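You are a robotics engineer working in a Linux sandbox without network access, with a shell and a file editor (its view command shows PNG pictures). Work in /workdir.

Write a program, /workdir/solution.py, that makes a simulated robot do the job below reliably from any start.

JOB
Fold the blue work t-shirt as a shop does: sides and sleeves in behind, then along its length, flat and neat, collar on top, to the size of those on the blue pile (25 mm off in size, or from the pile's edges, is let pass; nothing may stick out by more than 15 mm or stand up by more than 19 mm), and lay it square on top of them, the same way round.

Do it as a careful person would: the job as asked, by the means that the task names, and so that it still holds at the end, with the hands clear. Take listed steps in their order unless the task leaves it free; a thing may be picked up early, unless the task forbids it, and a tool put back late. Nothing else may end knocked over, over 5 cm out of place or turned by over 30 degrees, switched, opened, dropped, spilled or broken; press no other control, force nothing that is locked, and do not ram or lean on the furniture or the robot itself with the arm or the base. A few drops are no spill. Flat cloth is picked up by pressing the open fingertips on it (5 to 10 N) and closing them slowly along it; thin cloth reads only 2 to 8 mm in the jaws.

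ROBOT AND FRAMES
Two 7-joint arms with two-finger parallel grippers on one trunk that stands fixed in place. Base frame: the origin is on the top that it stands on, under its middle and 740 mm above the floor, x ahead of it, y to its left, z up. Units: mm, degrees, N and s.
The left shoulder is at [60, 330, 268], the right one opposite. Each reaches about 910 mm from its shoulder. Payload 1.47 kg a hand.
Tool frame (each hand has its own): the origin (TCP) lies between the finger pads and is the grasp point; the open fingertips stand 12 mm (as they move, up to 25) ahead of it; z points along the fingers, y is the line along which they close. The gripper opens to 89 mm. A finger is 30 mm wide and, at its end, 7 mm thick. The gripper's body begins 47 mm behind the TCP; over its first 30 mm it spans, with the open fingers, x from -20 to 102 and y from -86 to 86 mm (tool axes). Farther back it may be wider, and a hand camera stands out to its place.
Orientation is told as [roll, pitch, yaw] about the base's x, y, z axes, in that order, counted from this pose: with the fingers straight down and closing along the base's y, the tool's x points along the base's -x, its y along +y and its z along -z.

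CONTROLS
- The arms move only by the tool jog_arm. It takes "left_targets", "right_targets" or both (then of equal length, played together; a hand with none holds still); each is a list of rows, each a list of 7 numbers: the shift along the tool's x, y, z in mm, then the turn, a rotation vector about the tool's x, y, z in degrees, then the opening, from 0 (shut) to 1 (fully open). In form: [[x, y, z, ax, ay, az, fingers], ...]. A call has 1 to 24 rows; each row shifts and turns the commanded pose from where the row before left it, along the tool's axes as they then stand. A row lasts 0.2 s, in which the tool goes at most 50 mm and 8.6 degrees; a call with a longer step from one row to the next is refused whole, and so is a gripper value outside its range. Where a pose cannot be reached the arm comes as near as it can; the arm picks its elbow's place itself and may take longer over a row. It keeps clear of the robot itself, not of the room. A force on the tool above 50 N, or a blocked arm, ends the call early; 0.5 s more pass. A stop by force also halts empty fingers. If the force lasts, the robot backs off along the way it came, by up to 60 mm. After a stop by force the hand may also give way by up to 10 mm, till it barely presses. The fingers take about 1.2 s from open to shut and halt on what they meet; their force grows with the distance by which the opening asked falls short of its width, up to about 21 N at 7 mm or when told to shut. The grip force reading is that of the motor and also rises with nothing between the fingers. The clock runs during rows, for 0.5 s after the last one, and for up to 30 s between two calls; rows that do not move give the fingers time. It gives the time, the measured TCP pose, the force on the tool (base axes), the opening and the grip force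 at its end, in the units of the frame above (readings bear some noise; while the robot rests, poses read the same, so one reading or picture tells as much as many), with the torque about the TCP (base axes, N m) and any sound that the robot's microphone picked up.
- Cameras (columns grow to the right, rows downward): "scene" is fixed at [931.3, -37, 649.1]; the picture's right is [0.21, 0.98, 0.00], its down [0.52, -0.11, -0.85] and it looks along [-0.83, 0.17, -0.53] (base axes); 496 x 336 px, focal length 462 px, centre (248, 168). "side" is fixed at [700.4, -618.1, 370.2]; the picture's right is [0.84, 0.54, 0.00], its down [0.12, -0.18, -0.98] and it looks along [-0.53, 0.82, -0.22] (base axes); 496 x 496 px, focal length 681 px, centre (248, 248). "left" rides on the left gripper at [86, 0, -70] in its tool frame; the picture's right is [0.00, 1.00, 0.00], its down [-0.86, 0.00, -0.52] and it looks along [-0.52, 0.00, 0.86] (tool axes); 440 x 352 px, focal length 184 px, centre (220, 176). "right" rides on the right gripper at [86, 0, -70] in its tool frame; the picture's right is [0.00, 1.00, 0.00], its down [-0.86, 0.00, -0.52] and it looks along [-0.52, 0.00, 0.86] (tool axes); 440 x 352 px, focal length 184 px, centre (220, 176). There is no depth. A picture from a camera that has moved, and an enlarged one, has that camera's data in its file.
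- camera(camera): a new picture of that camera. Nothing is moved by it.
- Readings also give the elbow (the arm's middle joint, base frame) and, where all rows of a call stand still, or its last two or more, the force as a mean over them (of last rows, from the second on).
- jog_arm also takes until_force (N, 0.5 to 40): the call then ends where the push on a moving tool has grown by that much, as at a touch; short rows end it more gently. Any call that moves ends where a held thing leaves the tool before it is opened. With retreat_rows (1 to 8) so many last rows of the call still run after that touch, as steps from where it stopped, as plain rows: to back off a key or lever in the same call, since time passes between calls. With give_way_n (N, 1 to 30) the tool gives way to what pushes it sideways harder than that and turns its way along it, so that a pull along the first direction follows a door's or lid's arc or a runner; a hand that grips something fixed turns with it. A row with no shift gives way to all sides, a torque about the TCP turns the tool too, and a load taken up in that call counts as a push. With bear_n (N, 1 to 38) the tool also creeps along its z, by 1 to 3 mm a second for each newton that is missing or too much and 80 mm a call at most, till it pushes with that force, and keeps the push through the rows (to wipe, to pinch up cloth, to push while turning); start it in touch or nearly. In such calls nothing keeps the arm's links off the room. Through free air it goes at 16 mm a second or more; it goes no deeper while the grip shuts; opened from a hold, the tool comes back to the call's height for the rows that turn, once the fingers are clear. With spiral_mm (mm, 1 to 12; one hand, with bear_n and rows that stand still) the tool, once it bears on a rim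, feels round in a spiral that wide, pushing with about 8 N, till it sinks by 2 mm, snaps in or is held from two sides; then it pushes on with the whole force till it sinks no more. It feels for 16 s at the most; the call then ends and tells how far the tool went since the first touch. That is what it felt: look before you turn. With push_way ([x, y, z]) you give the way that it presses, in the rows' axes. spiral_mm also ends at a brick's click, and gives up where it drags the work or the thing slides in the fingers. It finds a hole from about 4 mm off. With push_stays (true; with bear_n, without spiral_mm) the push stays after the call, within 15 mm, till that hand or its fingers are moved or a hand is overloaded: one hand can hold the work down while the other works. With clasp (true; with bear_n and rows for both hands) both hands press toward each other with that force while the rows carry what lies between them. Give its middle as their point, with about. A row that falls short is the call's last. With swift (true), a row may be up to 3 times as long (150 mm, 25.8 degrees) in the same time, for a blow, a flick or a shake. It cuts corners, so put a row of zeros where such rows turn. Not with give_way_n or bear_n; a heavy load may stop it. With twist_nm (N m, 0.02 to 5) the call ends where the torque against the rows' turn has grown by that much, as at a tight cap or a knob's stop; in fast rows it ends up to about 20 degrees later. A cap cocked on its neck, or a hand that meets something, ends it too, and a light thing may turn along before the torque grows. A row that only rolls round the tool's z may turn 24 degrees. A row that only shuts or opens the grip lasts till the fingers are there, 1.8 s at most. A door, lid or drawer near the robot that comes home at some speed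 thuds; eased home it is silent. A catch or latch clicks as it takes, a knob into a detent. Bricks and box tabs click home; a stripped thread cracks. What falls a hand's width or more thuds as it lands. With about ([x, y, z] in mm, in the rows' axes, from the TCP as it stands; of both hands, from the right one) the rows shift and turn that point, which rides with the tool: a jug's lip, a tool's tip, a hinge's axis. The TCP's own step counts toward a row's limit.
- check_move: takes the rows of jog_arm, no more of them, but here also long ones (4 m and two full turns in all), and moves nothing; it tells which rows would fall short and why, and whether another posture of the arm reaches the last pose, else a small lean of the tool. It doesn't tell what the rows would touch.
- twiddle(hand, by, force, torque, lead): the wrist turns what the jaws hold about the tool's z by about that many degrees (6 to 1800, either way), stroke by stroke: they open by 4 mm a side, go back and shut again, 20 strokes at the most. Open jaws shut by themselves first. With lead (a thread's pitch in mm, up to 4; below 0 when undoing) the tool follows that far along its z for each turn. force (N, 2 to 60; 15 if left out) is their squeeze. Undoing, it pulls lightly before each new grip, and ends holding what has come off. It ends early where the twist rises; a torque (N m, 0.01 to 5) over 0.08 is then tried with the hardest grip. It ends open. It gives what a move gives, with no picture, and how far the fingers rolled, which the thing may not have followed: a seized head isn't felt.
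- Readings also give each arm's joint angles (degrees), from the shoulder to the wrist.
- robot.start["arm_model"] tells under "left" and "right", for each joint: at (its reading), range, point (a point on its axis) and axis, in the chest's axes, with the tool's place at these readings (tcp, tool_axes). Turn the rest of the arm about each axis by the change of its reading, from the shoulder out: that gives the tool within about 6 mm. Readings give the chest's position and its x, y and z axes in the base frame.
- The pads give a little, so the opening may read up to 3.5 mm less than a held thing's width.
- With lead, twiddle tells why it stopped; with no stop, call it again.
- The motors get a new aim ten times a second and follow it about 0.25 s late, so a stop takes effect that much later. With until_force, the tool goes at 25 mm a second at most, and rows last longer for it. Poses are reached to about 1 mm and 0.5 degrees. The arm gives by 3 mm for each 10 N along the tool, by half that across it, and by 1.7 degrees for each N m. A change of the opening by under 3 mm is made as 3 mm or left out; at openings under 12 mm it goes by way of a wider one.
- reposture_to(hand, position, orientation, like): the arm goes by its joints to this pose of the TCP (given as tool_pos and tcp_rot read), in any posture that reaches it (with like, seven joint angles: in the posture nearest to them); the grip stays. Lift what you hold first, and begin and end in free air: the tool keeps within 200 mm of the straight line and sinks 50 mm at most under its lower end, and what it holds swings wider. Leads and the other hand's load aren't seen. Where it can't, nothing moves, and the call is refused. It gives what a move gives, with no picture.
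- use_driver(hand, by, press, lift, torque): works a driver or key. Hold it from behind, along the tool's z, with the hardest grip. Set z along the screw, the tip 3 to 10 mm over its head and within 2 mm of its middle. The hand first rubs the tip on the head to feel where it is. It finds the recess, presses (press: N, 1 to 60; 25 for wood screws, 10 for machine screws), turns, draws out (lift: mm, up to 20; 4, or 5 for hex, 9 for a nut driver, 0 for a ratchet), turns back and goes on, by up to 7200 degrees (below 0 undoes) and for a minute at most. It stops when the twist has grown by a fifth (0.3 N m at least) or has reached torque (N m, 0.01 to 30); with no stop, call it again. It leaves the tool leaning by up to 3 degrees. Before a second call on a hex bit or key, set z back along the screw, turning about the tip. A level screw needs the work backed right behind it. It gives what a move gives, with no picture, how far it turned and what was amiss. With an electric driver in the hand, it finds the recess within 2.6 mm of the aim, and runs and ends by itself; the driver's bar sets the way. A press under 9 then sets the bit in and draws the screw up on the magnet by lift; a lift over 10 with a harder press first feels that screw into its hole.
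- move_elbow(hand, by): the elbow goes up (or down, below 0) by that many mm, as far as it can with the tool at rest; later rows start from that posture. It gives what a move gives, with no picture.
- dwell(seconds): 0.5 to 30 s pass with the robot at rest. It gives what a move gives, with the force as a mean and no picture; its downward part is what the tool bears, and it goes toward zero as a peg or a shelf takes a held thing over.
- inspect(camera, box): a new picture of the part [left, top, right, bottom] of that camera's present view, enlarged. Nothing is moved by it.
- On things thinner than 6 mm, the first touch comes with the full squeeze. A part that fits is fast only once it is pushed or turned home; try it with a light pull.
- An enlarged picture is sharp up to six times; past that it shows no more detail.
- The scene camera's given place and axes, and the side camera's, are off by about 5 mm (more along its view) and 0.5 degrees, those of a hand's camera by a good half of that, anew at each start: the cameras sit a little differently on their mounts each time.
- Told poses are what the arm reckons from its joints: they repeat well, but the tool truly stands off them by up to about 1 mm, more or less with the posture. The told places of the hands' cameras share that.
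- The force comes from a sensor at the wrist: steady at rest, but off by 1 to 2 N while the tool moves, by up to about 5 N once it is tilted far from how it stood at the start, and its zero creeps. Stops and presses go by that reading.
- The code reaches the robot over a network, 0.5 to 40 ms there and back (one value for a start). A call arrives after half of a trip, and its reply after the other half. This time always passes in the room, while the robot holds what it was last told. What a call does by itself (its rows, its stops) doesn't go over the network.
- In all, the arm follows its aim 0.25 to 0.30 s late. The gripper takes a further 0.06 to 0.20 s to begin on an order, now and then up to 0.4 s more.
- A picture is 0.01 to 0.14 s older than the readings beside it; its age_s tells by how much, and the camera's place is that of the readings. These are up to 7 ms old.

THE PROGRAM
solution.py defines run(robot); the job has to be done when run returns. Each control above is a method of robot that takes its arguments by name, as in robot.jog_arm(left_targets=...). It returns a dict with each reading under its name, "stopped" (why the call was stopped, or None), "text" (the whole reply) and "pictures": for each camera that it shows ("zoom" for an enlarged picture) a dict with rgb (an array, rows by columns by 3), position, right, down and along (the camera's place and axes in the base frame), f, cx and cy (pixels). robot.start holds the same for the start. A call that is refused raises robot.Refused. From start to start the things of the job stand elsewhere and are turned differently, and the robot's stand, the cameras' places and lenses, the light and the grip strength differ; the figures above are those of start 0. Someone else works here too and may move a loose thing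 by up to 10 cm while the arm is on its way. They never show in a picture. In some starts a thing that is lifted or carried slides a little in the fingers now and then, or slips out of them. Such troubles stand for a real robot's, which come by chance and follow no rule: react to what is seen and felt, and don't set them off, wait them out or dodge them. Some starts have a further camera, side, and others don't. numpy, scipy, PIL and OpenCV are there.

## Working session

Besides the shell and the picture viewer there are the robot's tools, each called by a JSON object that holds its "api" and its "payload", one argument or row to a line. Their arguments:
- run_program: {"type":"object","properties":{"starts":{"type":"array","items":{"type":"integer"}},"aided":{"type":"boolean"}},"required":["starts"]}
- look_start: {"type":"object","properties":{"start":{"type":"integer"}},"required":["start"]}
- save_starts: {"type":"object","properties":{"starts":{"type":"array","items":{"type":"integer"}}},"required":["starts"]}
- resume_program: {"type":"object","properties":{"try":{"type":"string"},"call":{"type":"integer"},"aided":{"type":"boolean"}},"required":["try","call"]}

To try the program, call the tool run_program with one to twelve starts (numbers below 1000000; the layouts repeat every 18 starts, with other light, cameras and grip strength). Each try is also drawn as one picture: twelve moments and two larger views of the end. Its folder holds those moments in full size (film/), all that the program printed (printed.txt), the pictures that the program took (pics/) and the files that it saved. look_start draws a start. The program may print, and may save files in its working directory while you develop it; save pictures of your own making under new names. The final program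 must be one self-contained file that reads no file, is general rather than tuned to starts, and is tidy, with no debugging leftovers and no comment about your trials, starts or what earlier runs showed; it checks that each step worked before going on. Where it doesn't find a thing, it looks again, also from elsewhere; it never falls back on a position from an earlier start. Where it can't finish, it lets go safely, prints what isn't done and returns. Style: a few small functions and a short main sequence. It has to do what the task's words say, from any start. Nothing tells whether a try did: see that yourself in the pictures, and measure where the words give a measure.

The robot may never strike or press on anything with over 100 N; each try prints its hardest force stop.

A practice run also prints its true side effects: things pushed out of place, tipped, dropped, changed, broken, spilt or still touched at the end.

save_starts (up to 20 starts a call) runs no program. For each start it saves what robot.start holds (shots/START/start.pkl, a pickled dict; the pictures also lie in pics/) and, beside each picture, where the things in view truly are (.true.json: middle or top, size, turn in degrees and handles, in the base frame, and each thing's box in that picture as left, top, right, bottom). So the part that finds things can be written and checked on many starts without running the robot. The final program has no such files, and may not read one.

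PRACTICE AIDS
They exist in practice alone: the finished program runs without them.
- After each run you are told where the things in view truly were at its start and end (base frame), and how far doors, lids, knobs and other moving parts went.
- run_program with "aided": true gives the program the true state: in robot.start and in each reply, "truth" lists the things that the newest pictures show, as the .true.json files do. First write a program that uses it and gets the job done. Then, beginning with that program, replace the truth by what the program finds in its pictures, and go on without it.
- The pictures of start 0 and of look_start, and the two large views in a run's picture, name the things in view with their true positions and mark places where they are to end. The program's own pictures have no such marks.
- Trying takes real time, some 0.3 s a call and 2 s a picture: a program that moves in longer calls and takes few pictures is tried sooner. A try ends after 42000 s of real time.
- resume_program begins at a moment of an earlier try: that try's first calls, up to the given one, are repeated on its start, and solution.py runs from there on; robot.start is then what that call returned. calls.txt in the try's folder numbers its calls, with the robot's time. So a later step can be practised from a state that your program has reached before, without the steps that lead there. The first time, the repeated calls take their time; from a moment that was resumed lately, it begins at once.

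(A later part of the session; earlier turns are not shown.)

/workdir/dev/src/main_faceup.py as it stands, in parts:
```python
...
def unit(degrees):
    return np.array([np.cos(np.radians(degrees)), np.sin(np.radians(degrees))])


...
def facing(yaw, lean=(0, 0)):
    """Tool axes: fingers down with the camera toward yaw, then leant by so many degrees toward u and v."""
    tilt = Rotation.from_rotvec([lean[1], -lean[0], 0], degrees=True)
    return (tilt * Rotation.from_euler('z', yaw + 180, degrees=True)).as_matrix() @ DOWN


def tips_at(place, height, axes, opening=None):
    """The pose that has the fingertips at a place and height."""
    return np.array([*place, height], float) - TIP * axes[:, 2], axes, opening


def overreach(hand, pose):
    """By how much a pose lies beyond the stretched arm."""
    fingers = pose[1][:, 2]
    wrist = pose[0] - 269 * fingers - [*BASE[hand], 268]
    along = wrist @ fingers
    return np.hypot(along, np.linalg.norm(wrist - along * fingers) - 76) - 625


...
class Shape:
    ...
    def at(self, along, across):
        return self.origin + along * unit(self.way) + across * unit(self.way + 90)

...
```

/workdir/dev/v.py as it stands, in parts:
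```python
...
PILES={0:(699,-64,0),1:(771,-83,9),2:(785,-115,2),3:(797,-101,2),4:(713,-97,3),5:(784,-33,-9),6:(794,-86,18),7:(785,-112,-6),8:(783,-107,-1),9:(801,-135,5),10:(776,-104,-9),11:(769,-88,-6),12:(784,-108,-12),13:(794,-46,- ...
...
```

View /workdir/dev/o.png

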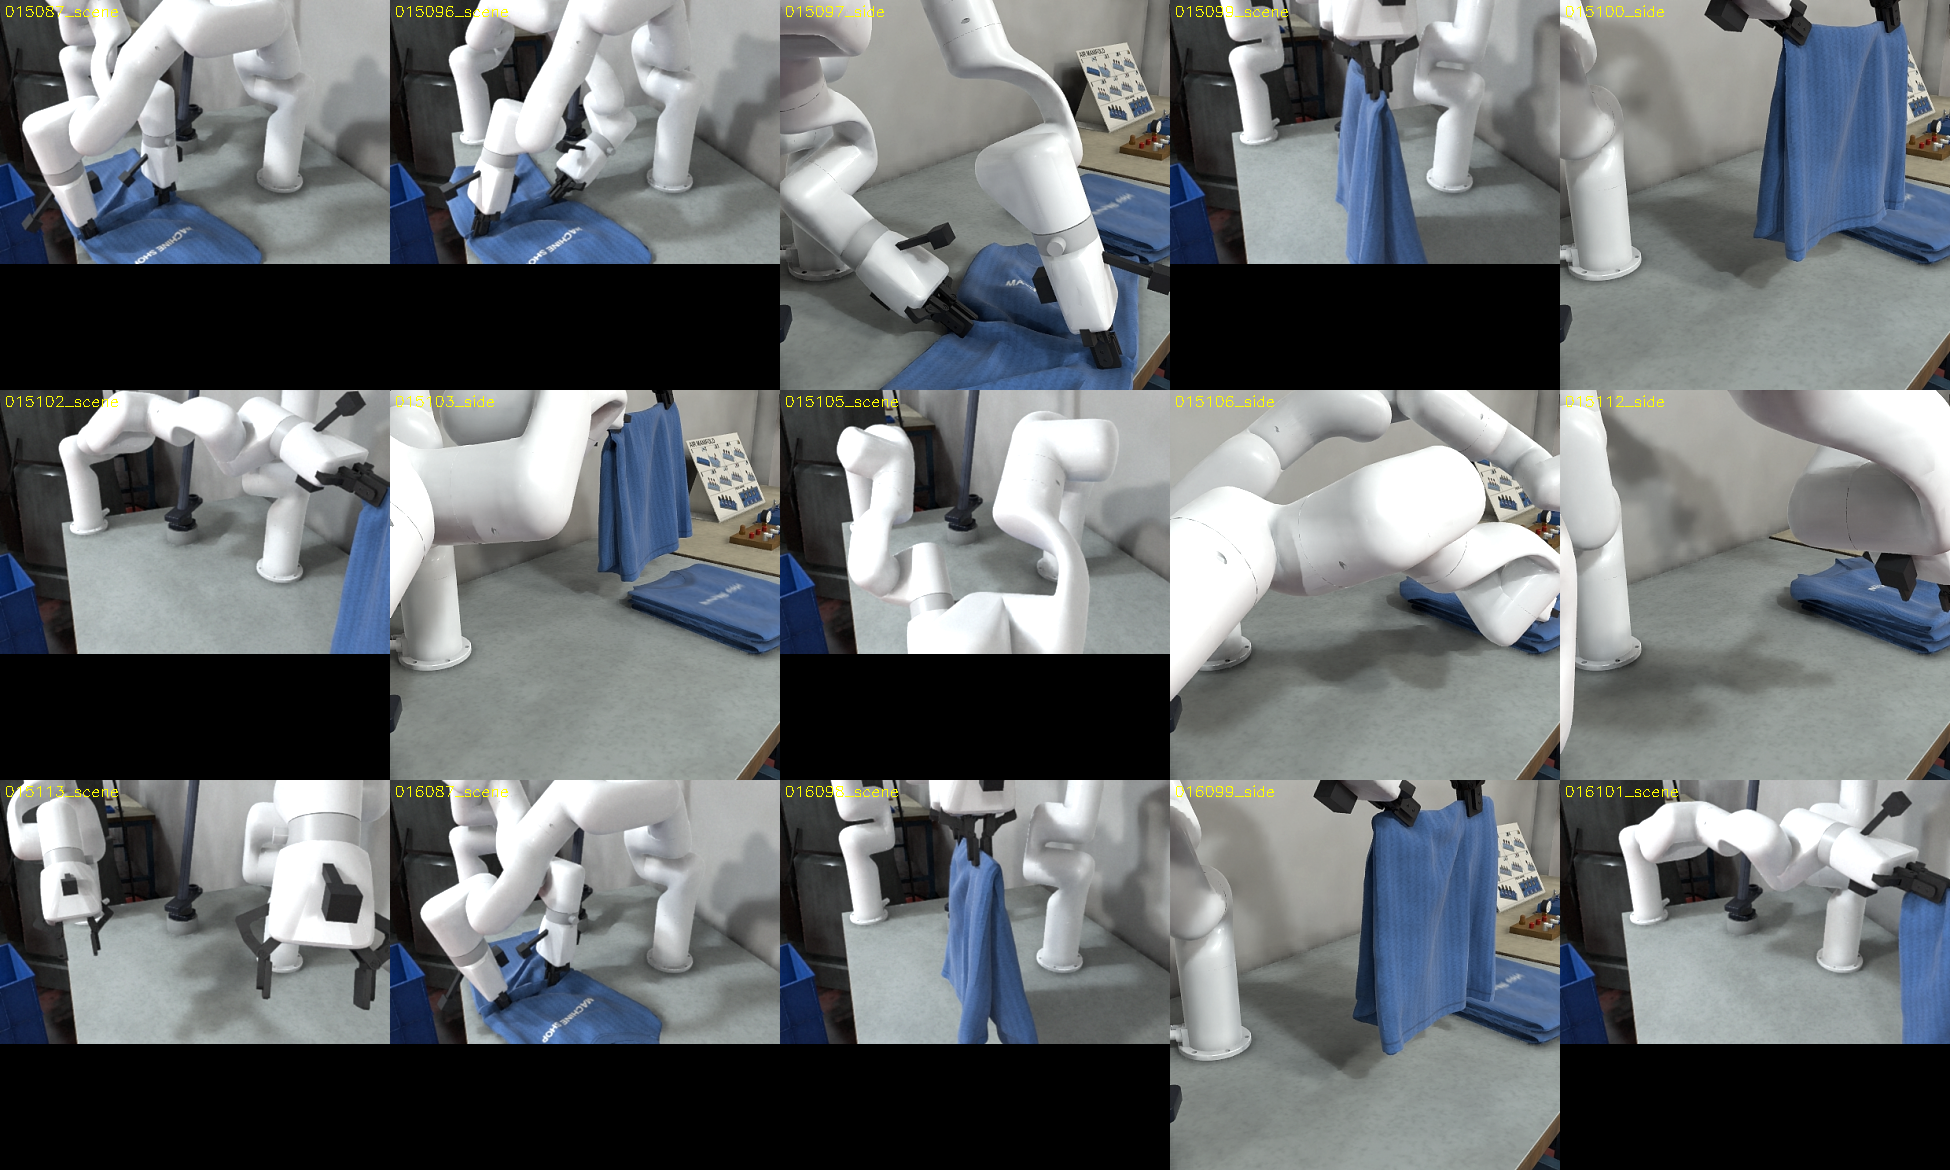

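```bash
cd /workdir/dev; grep -h "fold_\|pic" ../runs/018_start3/log.txt | sed 's/ pile.*//' | cut -c1-230 | sed -n 8,60p; grep -h -i " B\| C" ../runs/011_start7/log.txt | sed 's/ q\[[^]]*\]//g' | cut -c1-200 | head -40
```

```text
27 fold_wall_side t55.2 r706 |l [553, 104, 315] F[0.1, -1.2, 0.0] w26.8 q[-52, -47, -2, 143, 30, 81, -87] |r [-74, -166, 120] F[-0.4, 0.0, 0.2] w26.8 q[78, -52, 0, 170, 6, 75, 25]  
28 fold_wall_side t58.6 r739 |l [513, -102, 120] F[-0.2, -0.4, 0.0] w26.8 q[-21, -12, 26, 143, 7, 48, 51] |r [-74, -166, 120] F[-0.1, -0.2, 0.1] w26.8 q[78, -52, 0, 169, 6, 75, 25]  
   pic 29 right [[-102, -52, 9], [-50, -385, -155], [448, -404, -229], [409, 87, 1], [570, -255, 2]] top 19.0
   pic 30 left [[-102, -52, 9], [-50, -385, -155], [448, -404, -229], [409, 87, 1], [570, -255, 2]] top 19.0
31 fold_wall_side t60.2 r755 |l [514, -102, 7] F[0.1, -0.4, -0.1] w36.0 q[-21, 7, 26, 148, -7, 26, 62] |r [-75, -166, 7] F[-0.1, -0.4, 0.5] w36.0 q[80, -27, 1, 179, 11, 42, 21]  
32 fold_wall_side t67.5 r875 |l [516, -104, 2] F[0.4, 0.1, 6.3] w3.6 q[-21, 8, 25, 148, -8, 25, 63] |r [-74, -166, 5] F[-1.8, -0.9, 10.2] w3.6 q[80, -27, 1, 179, 11, 40, 21]  
33 fold_wall_side t71.7 r945 |l [477, 87, 5] F[0.9, -1.9, 4.2] w3.6 q[-37, -19, 7, 176, 53, 31, -18] |r [-94, -67, 5] F[0.6, -1.1, 4.5] w3.2 q[88, -19, 26, 174, 24, 28, 37]  
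34 fold_wall_side t73.7 r979 |l [477, 88, 6] F[0.8, -1.6, 2.2] w26.8 q[-37, -19, 7, 176, 53, 31, -18] |r [-93, -67, 6] F[-0.3, 0.3, 1.3] w26.4 q[88, -19, 26, 174, 24, 29, 37]  
35 fold_wall_side t74.8 r995 |l [478, 100, 96] F[0.2, -0.6, 0.4] w26.4 q[-48, -46, 6, 174, 31, 59, -1] |r [-92, -68, 98] F[-0.3, -0.4, 0.0] w26.4 q[88, -42, 21, 168, 20, 57, 38]  
   pic 37 left [[-72, -156, 2], [-28, -387, -35], [521, -391, -39], [466, -80, 1], [559, -37, 2]] top 25.0
   pic 39 left [[-72, -156, 2], [-28, -387, -35], [521, -391, -39], [466, -80, 1], [559, -37, 2]] top 25.0
   pic 41 right [[-72, -156, 2], [-28, -387, -35], [521, -391, -39], [466, -80, 1], [559, -37, 2]] top 25.0
42 fold_front_side t85.6 r1135 |l [554, 104, 314] F[-0.0, -1.3, 0.1] w26.4 q[-51, -47, -2, 143, 29, 81, -87] |r [-31, -321, 120] F[0.1, -0.1, 0.4] w26.4 q[36, -52, 0, 169, -5, 73, -23]  
43 fold_front_side t89.3 r1181 |l [569, -151, 120] F[-0.1, -0.2, 0.1] w26.4 q[-22, 3, 26, 128, -2, 49, 66] |r [-31, -321, 120] F[0.1, -0.2, 0.3] w26.4 q[36, -52, 0, 169, -5, 73, -23]  
   pic 44 right [[-72, -156, 2], [-28, -387, -35], [521, -391, -39], [466, -80, 1], [559, -37, 2]] top 25.0
   pic 45 left [[-72, -156, 2], [-28, -387, -35], [521, -391, -39], [466, -80, 1], [559, -37, 2]] top 25.0
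46 fold_front_side t90.9 r1203 |l [570, -150, 7] F[0.2, -0.5, 0.2] w35.2 q[-18, 18, 22, 133, -13, 31, 75] |r [-32, -321, 7] F[-0.2, -0.1, 0.2] w35.2 q[34, -28, 2, 179, -7, 40, -20]  
47 fold_front_side t98.5 r1341 |l [571, -151, 2] F[0.4, -0.2, 7.5] w3.2 q[-18, 19, 21, 133, -13, 30, 74] |r [-30, -322, 4] F[-0.5, -0.5, 8.3] w4.0 q[34, -27, 2, 179, -7, 38, -20]  
48 fold_front_side t102.4 r1411 |l [569, -149, 4] F[-0.5, 1.1, 2.7] w4.0 q[-17, 33, 26, 109, -20, 64, 81] |r [-32, -322, 5] F[-0.3, 3.0, 8.2] w3.6 q[36, -13, -19, 169, 4, 47, -45]  
49 fold_front_side t104.4 r1447 |l [569, -149, 3] F[0.1, 1.5, 2.1] w27.2 q[-17, 33, 26, 109, -20, 63, 81] |r [-32, -322, 7] F[-0.6, 0.4, 2.0] w26.8 q[36, -14, -19, 168, 4, 47, -45]  
50 fold_front_side t105.5 r1459 |l [573, -159, 95] F[-0.2, 0.6, 0.0] w26.8 q[-17, 25, 27, 104, -15, 75, 78] |r [-23, -330, 95] F[-0.1, 0.1, -0.1] w26.8 q[33, -30, -16, 162, 0, 70, -39]  
   pic 52 left [[-64, -172, 2], [-64, -258, 2], [422, -43, 5], [458, -115, 1], [569, -40, 2]] top 33.0
   pic 54 left [[-64, -172, 2], [-64, -258, 2], [422, -43, 5], [458, -115, 1], [569, -40, 2]] top 33.0
   pic 56 right [[-64, -172, 2], [-64, -258, 2], [422, -43, 5], [458, -115, 1], [569, -40, 2]] top 33.0
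   pic 62 left [[-64, -172, 2], [-64, -258, 2], [422, -43, 5], [458, -115, 1], [569, -40, 2]] top 33.0
   pic 64 left [[-64, -172, 2], [-64, -258, 2], [422, -43, 5], [458, -115, 1], [569, -40, 2]] top 33.0
   pic 66 right [[-64, -172, 2], [-64, -258, 2], [422, -43, 5], [458, -115, 1], [569, -40, 2]] top 33.0
   pic 70 right [[-64, -172, 2], [-64, -258, 2], [422, -43, 5], [458, -115, 1], [569, -40, 2]] top 33.0
   pic 71 left [[-64, -172, 2], [-64, -258, 2], [422, -43, 5], [458, -115, 1], [569, -40, 2]] top 33.0
   pic 88 left [[626, 23, 51], [806, 57, 47], [729, -43, 66], [745, -21, 52], [767, 59, 42]] top 78.0
   pic 89 left [[626, 23, 51], [806, 57, 47], [729, -43, 66], [745, -21, 52], [767, 59, 42]] top 78.0
   pic 91 left [[626, 23, 51], [806, 57, 47], [729, -43, 66], [745, -21, 52], [767, 59, 42]] top 78.0
   pic 93 left [[626, 23, 51], [806, 57, 47], [729, -43, 66], [745, -21, 52], [767, 59, 42]] top 78.0
   pic 95 left [[626, 23, 51], [806, 57, 47], [729, -43, 66], [745, -21, 52], [767, 59, 42]] top 78.0
   pic 97 left [[626, 23, 51], [806, 57, 47], [729, -43, 66], [745, -21, 52], [767, 59, 42]] top 78.0
   pic 99 left [[626, 23, 51], [806, 57, 47], [729, -43, 66], [745, -21, 52], [767, 59, 42]] top 78.0
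18 B right t34.6 r801 |l [426, 98, 14] F[0.1, -0.1, 1.8] w4.0 |r [-74, -64, 11] F[0.1, 0.1, 0.1] w26.8 
19 B right t35.8 r832 |l [426, 98, 14] F[-0.1, -0.3, 2.0] w4.0 |r [-71, -65, 117] F[0.2, 0.1, 0.1] w26.8 
20 B right t37.4 r876 |l [426, 98, 14] F[-0.2, -0.1, 2.0] w4.0 |r [176, -205, 304] F[-0.1, -0.1, -0.9] w26.8 
22 B right t38.6 r909 |l [426, 99, 14] F[-0.0, -0.3, 2.0] w4.0 |r [-45, -140, 100] F[-0.1, -0.1, -0.2] w26.4 
23 B right t39.8 r940 |l [426, 98, 14] F[-0.1, 0.0, 2.1] w4.0 |r [-58, -137, 6] F[0.4, 0.4, 0.0] w35.6 
24 B right t42.8 r1025 |l [426, 98, 14] F[-0.1, -0.1, 1.8] w4.0 |r [-56, -136, 3] F[0.7, 0.3, 5.4] w4.4 
26 B left t44.7 r1078 |l [427, 98, 13] F[-0.4, 0.5, 0.0] w26.8 |r [-56, -136, 3] F[0.7, 0.7, 5.3] w4.4 
27 B left t45.9 r1111 |l [486, 78, 76] F[-0.2, 0.6, 0.1] w26.8 |r [-56, -136, 3] F[0.7, 0.4, 5.4] w4.4 
28 B left t47.1 r1145 |l [611, -104, 305] F[1.4, -0.7, -0.8] w26.8 |r [-56, -136, 3] F[1.0, 0.6, 5.4] w4.4 
31 B left t48.9 r1195 |l [550, -70, 110] F[-0.4, 0.1, -0.1] w26.8 |r [-56, -136, 3] F[0.8, 0.7, 5.4] w4.4 
32 B left t50.0 r1223 |l [549, -69, 5] F[-0.1, 0.1, -0.4] w36.0 |r [-56, -136, 3] F[0.6, 0.5, 5.3] w4.4 
33 B left t57.2 r1417 |l [550, -71, 2] F[-0.4, -0.1, 6.0] w3.6 |r [-56, -136, 3] F[0.8, 0.4, 5.4] w4.4 
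35 B fold t59.3 r1465 |l [607, -144, 241] F[-0.8, -0.3, -1.0] w3.6 |r [5, -297, 242] F[0.6, -0.1, -0.4] w4.4 
38 B fold t61.9 r1530 |l [513, 98, 5] F[0.8, 0.1, 0.0] w3.6 |r [-80, -62, 5] F[1.0, -1.0, 4.1] w4.4 
40 B fold t63.9 r1582 |l [513, 98, 6] F[1.7, 0.6, 2.0] w26.8 |r [-80, -62, 6] F[0.1, 0.3, 0.4] w26.4 
41 B fold t64.9 r1602 |l [515, 111, 68] F[0.6, 0.5, -0.5] w26.8 |r [-77, -62, 69] F[0.1, 0.2, 0.0] w26.4 
42 C look t67.0 r1643 |l [629, -46, 302] F[0.9, -0.5, -0.7] w26.8 |r [-76, -62, 69] F[0.1, 0.1, -0.1] w26.4 
43 C look t68.4 r1673 |l [629, -46, 302] F[1.0, -0.3, -0.8] w26.8 |r [165, -205, 305] F[0.0, 0.1, -0.8] w26.4 
47 C pinch t69.8 r1699 |l [629, -46, 302] F[0.7, -0.4, -0.6] w26.8 |r [4, -315, 100] F[0.1, -0.2, -0.2] w26.4 
48 C pinch t72.6 r1766 |l [582, -160, 110] F[-0.1, 0.0, -0.3] w26.8 |r [5, -315, 100] F[0.1, 0.1, 0.2] w26.4 
49 C pinch t74.6 r1813 |l [582, -161, 7] F[0.0, 0.3, -0.5] w35.6 |r [-11, -315, 6] F[0.1, -0.0, 0.2] w35.6 
50 C pinch t82.0 r2011 |l [584, -162, 2] F[-0.6, -0.1, 7.0] w4.0 |r [-9, -316, 3] F[0.2, 1.1, 6.1] w3.6 
53 C fold t84.2 r2076 |l [532, 61, 241] F[-0.8, -0.1, -0.5] w2.0 |r [-69, -96, 243] F[0.8, 0.4, -0.1] w3.6 
56 C fold t87.2 r2147 |l [586, -160, 5] F[-0.1, 0.4, 1.3] w2.0 |r [-8, -316, 6] F[-0.4, 1.4, 9.5] w3.2 
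58 C fold t89.2 r2200 |l [586, -160, 5] F[-0.2, 1.2, 1.6] w26.8 |r [-8, -316, 8] F[-0.1, -0.1, 3.6] w26.8 
59 C fold t91.0 r2218 |l [589, -172, 67] F[-0.6, 0.2, -0.1] w27.2 |r [1, -326, 66] F[-0.1, 0.1, 0.4] w26.4 
```

```bash
cd /workdir/dev; grep "DRAPE" ../runs/018_*/log.txt | awk '!s[$1]++' | cut -c1-150; grep -h "lay_on_pile" ../runs/018_start15/log.txt | cut -c1-230; cat > reach.py <<'E'
G={}; exec(open('src/main_faceup.py').read(),G); globals().update(G)
from v import PILES
for k,(u,v,r) in PILES.items():
    o=[]
    for uu,rr in ((735,r),(735,max(r,0)+8)):
      c=np.array([uu,v]); at=lambda a,b:c+a*unit(rr+90)+b*unit(rr+180)
      for lean in (58,68):
        ax=facing(rr,lean*unit(rr))
        o+=[round(overreach('right',tips_at(at(165,70),372,ax))),round(overreach('right',tips_at(at(-155,70),56,ax)))]
    print(k,(u,v,r),o)
E
python3 reach.py
```

```text
../runs/018_start0/log.txt:DRAPE span 149 tilt 1 short [ -1. -78.]
../runs/018_start1/log.txt:DRAPE span 152 tilt 2 short [-3. -1.]
../runs/018_start11/log.txt:DRAPE span 165 tilt 2 short [ -2. -53.]
../runs/018_start15/log.txt:DRAPE span 146 tilt 4 short [ -5. -26.]
../runs/018_start16/log.txt:DRAPE span 153 tilt 0 short [-67. -35.]
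../runs/018_start2/log.txt:DRAPE span 153 tilt 4 short [ -4. -14.]
../runs/018_start3/log.txt:DRAPE span 140 tilt 4 short [-1. -9.]
../runs/018_start4/log.txt:DRAPE span 155 tilt 0 short [ -9. -67.]
../runs/018_start7/log.txt:DRAPE span 153 tilt 12 short [ -3. -18.]
../runs/018_start9/log.txt:DRAPE span 156 tilt 2 short [-4. -4.]
67 lay_on_pile t131.2 r1798 |l [541, -199, 200] F[-0.1, 0.0, -0.3] w13.3 q[-2, 1, 13, 117, 0, 62, -17] |r [204, -319, 314] F[-0.6, 0.1, 0.2] w26.0 q[24, -4, -3, 105, 25, 96, -125]  
68 lay_on_pile t136.7 r1868 |l [540, -199, 200] F[-0.1, -0.1, -0.3] w13.3 q[-2, 1, 13, 117, 0, 62, -17] |r [217, -43, 120] F[-0.2, -0.4, 0.0] w26.0 q[59, 10, 22, 120, -18, 56, 119]  
69 lay_on_pile t138.8 r1895 |l [260, -180, 120] F[0.5, 0.1, -0.2] w13.3 q[16, 4, 28, 125, 4, 70, 15] |r [217, -43, 120] F[-0.2, -0.2, 0.1] w26.0 q[59, 10, 22, 120, -18, 56, 119]  
72 lay_on_pile t141.2 r1931 |l [258, -177, 7] F[0.7, -0.0, 1.6] w53.6 q[21, 18, 24, 130, -2, 52, 18] |r [217, -41, 8] F[-0.4, -0.2, 0.4] w53.6 q[62, 23, 18, 124, -28, 42, 129]  
73 lay_on_pile t145.3 r2029 |l [259, -178, 9] F[0.4, 0.4, 7.4] w6.0 q[21, 18, 24, 130, -2, 53, 18] |r [220, -41, 7] F[0.0, 0.0, 6.9] w7.2 q[61, 23, 18, 124, -28, 41, 129]  
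74 lay_on_pile t146.4 r2064 |l [297, -289, 9] F[0.0, 1.8, 6.7] w5.6 q[23, 35, 19, 103, -7, 63, 19] |r [250, -153, 8] F[-0.1, 0.8, 4.6] w6.8 q[51, 19, 14, 130, -29, 36, 114]  
75 lay_on_pile t148.2 r2104 |l [297, -289, 9] F[-0.2, 1.6, 6.3] w5.6 q[23, 35, 19, 103, -7, 63, 19] |r [251, -153, 9] F[-0.2, 0.2, 0.5] w22.8 q[51, 19, 14, 130, -29, 36, 114]  
76 lay_on_pile t150.0 r2141 |l [297, -289, 9] F[-0.2, 1.5, 6.4] w5.6 q[23, 35, 19, 103, -7, 63, 19] |r [252, -158, 16] F[-0.2, -0.2, 4.8] w22.8 q[80, 36, 5, 114, -58, 74, 152]  
77 lay_on_pile t151.9 r2186 |l [297, -289, 9] F[-0.2, 1.5, 6.2] w5.6 q[23, 35, 19, 103, -7, 63, 19] |r [251, -159, 16] F[0.4, -1.3, 4.7] w5.2 q[80, 36, 5, 114, -58, 75, 152]  
78 lay_on_pile t153.9 r2233 |l [296, -289, 10] F[0.4, 0.4, 1.0] w22.4 q[24, 35, 19, 103, -6, 63, 19] |r [251, -159, 16] F[0.2, -1.5, 4.8] w5.2 q[80, 36, 5, 114, -58, 75, 152]  
79 lay_on_pile t155.5 r2268 |l [300, -290, 8] F[0.1, -0.9, 5.3] w22.8 q[33, 17, 7, 139, -28, 12, 41] |r [251, -159, 16] F[0.1, -1.5, 4.8] w5.2 q[80, 36, 5, 114, -58, 75, 152]  
80 lay_on_pile t157.6 r2312 |l [300, -290, 8] F[-0.4, 0.1, 5.4] w4.8 q[33, 17, 7, 139, -29, 11, 41] |r [251, -159, 16] F[-0.0, -1.3, 4.8] w5.2 q[80, 36, 5, 114, -58, 75, 152]  
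81 lay_on_pile t160.8 r2364 |l [543, -155, 398] F[0.8, 0.6, -1.2] w4.8 q[9, -15, 4, 104, -10, 81, 49] |r [401, -131, 398] F[-0.4, -0.4, -0.7] w4.8 q[68, -8, -4, 118, -59, 28, 71]  
82 lay_on_pile t163.7 r2404 |l [776, 129, 392] F[1.3, 0.8, -1.3] w4.8 q[-9, -11, -23, 102, -12, 70, 24] |r [634, 108, 381] F[-0.8, 0.0, -0.1] w4.8 q[67, 60, 5, 39, -42, 10, 39]  
83 lay_on_pile t168.6 r2478 |l [828, -202, 57] F[1.6, 1.9, 0.1] w4.8 q[-1, 78, 21, 21, -50, 97, 52] |r [684, -215, 58] F[-0.8, 0.9, 3.2] w4.4 q[24, 91, 49, 48, -58, -6, 30]  
84 lay_on_pile t169.9 r2498 |l [828, -202, 57] F[1.8, 1.2, -0.4] w26.4 q[-1, 78, 21, 21, -50, 97, 52] |r [684, -215, 57] F[-0.8, 0.1, 2.7] w26.4 q[24, 91, 49, 48, -58, -6, 30]  
85 lay_on_pile t171.4 r2516 |l [829, -201, 55] F[1.8, 1.1, -0.5] w26.4 q[-1, 79, 21, 20, -50, 98, 52] |r [679, -241, 67] F[-0.6, 0.3, 0.4] w26.4 q[19, 89, 51, 53, -58, -6, 28]  of reach, approached as far as the arm can: row 1 (ro
86 lay_on_pile t174.3 r2546 |l [829, -200, 56] F[1.7, 1.1, -0.3] w26.4 q[-1, 80, 21, 19, -50, 98, 51] |r [401, -299, 221] F[-0.1, -0.3, 0.0] w26.4 q[-41, 12, 82, 131, -36, 9, 24]  
0 (699, -64, 0) [70, -44, 45, -43, 35, -22, 9, -22]
1 (771, -83, 9) [22, -20, -3, -21, -6, 6, -32, 1]
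2 (785, -115, 2) [38, -41, 12, -39, 6, -17, -20, -19]
3 (797, -101, 2) [44, -40, 18, -39, 11, -17, -14, -19]
4 (713, -97, 3) [41, -38, 16, -36, 9, -14, -17, -17]
5 (784, -33, -9) [131, -58, 107, -63, 49, -20, 24, -19]
6 (794, -86, 18) [-11, 10, -36, 4, -32, 42, -58, 34]
7 (785, -112, -6) [77, -61, 51, -61, 14, -23, -11, -24]
8 (783, -107, -1) [55, -48, 29, -47, 16, -23, -9, -24]
9 (801, -135, 5) [17, -32, -8, -32, -12, -6, -38, -11]
10 (776, -104, -9) [95, -66, 70, -69, 18, -23, -8, -24]
11 (769, -88, -6) [88, -59, 63, -61, 24, -23, -1, -24]
12 (784, -108, -12) [109, -72, 84, -76, 16, -23, -10, -24]
13 (794, -46, -2) [89, -47, 64, -48, 43, -21, 18, -21]
14 (776, -94, 2) [47, -40, 22, -38, 14, -17, -12, -19]
15 (776, -54, 1) [70, -41, 45, -39, 35, -19, 10, -19]
16 (690, -65, 16) [4, 3, -21, -2, -20, 33, -46, 25]
17 (769, -37, 0) [83, -41, 58, -41, 47, -21, 22, -20]
```

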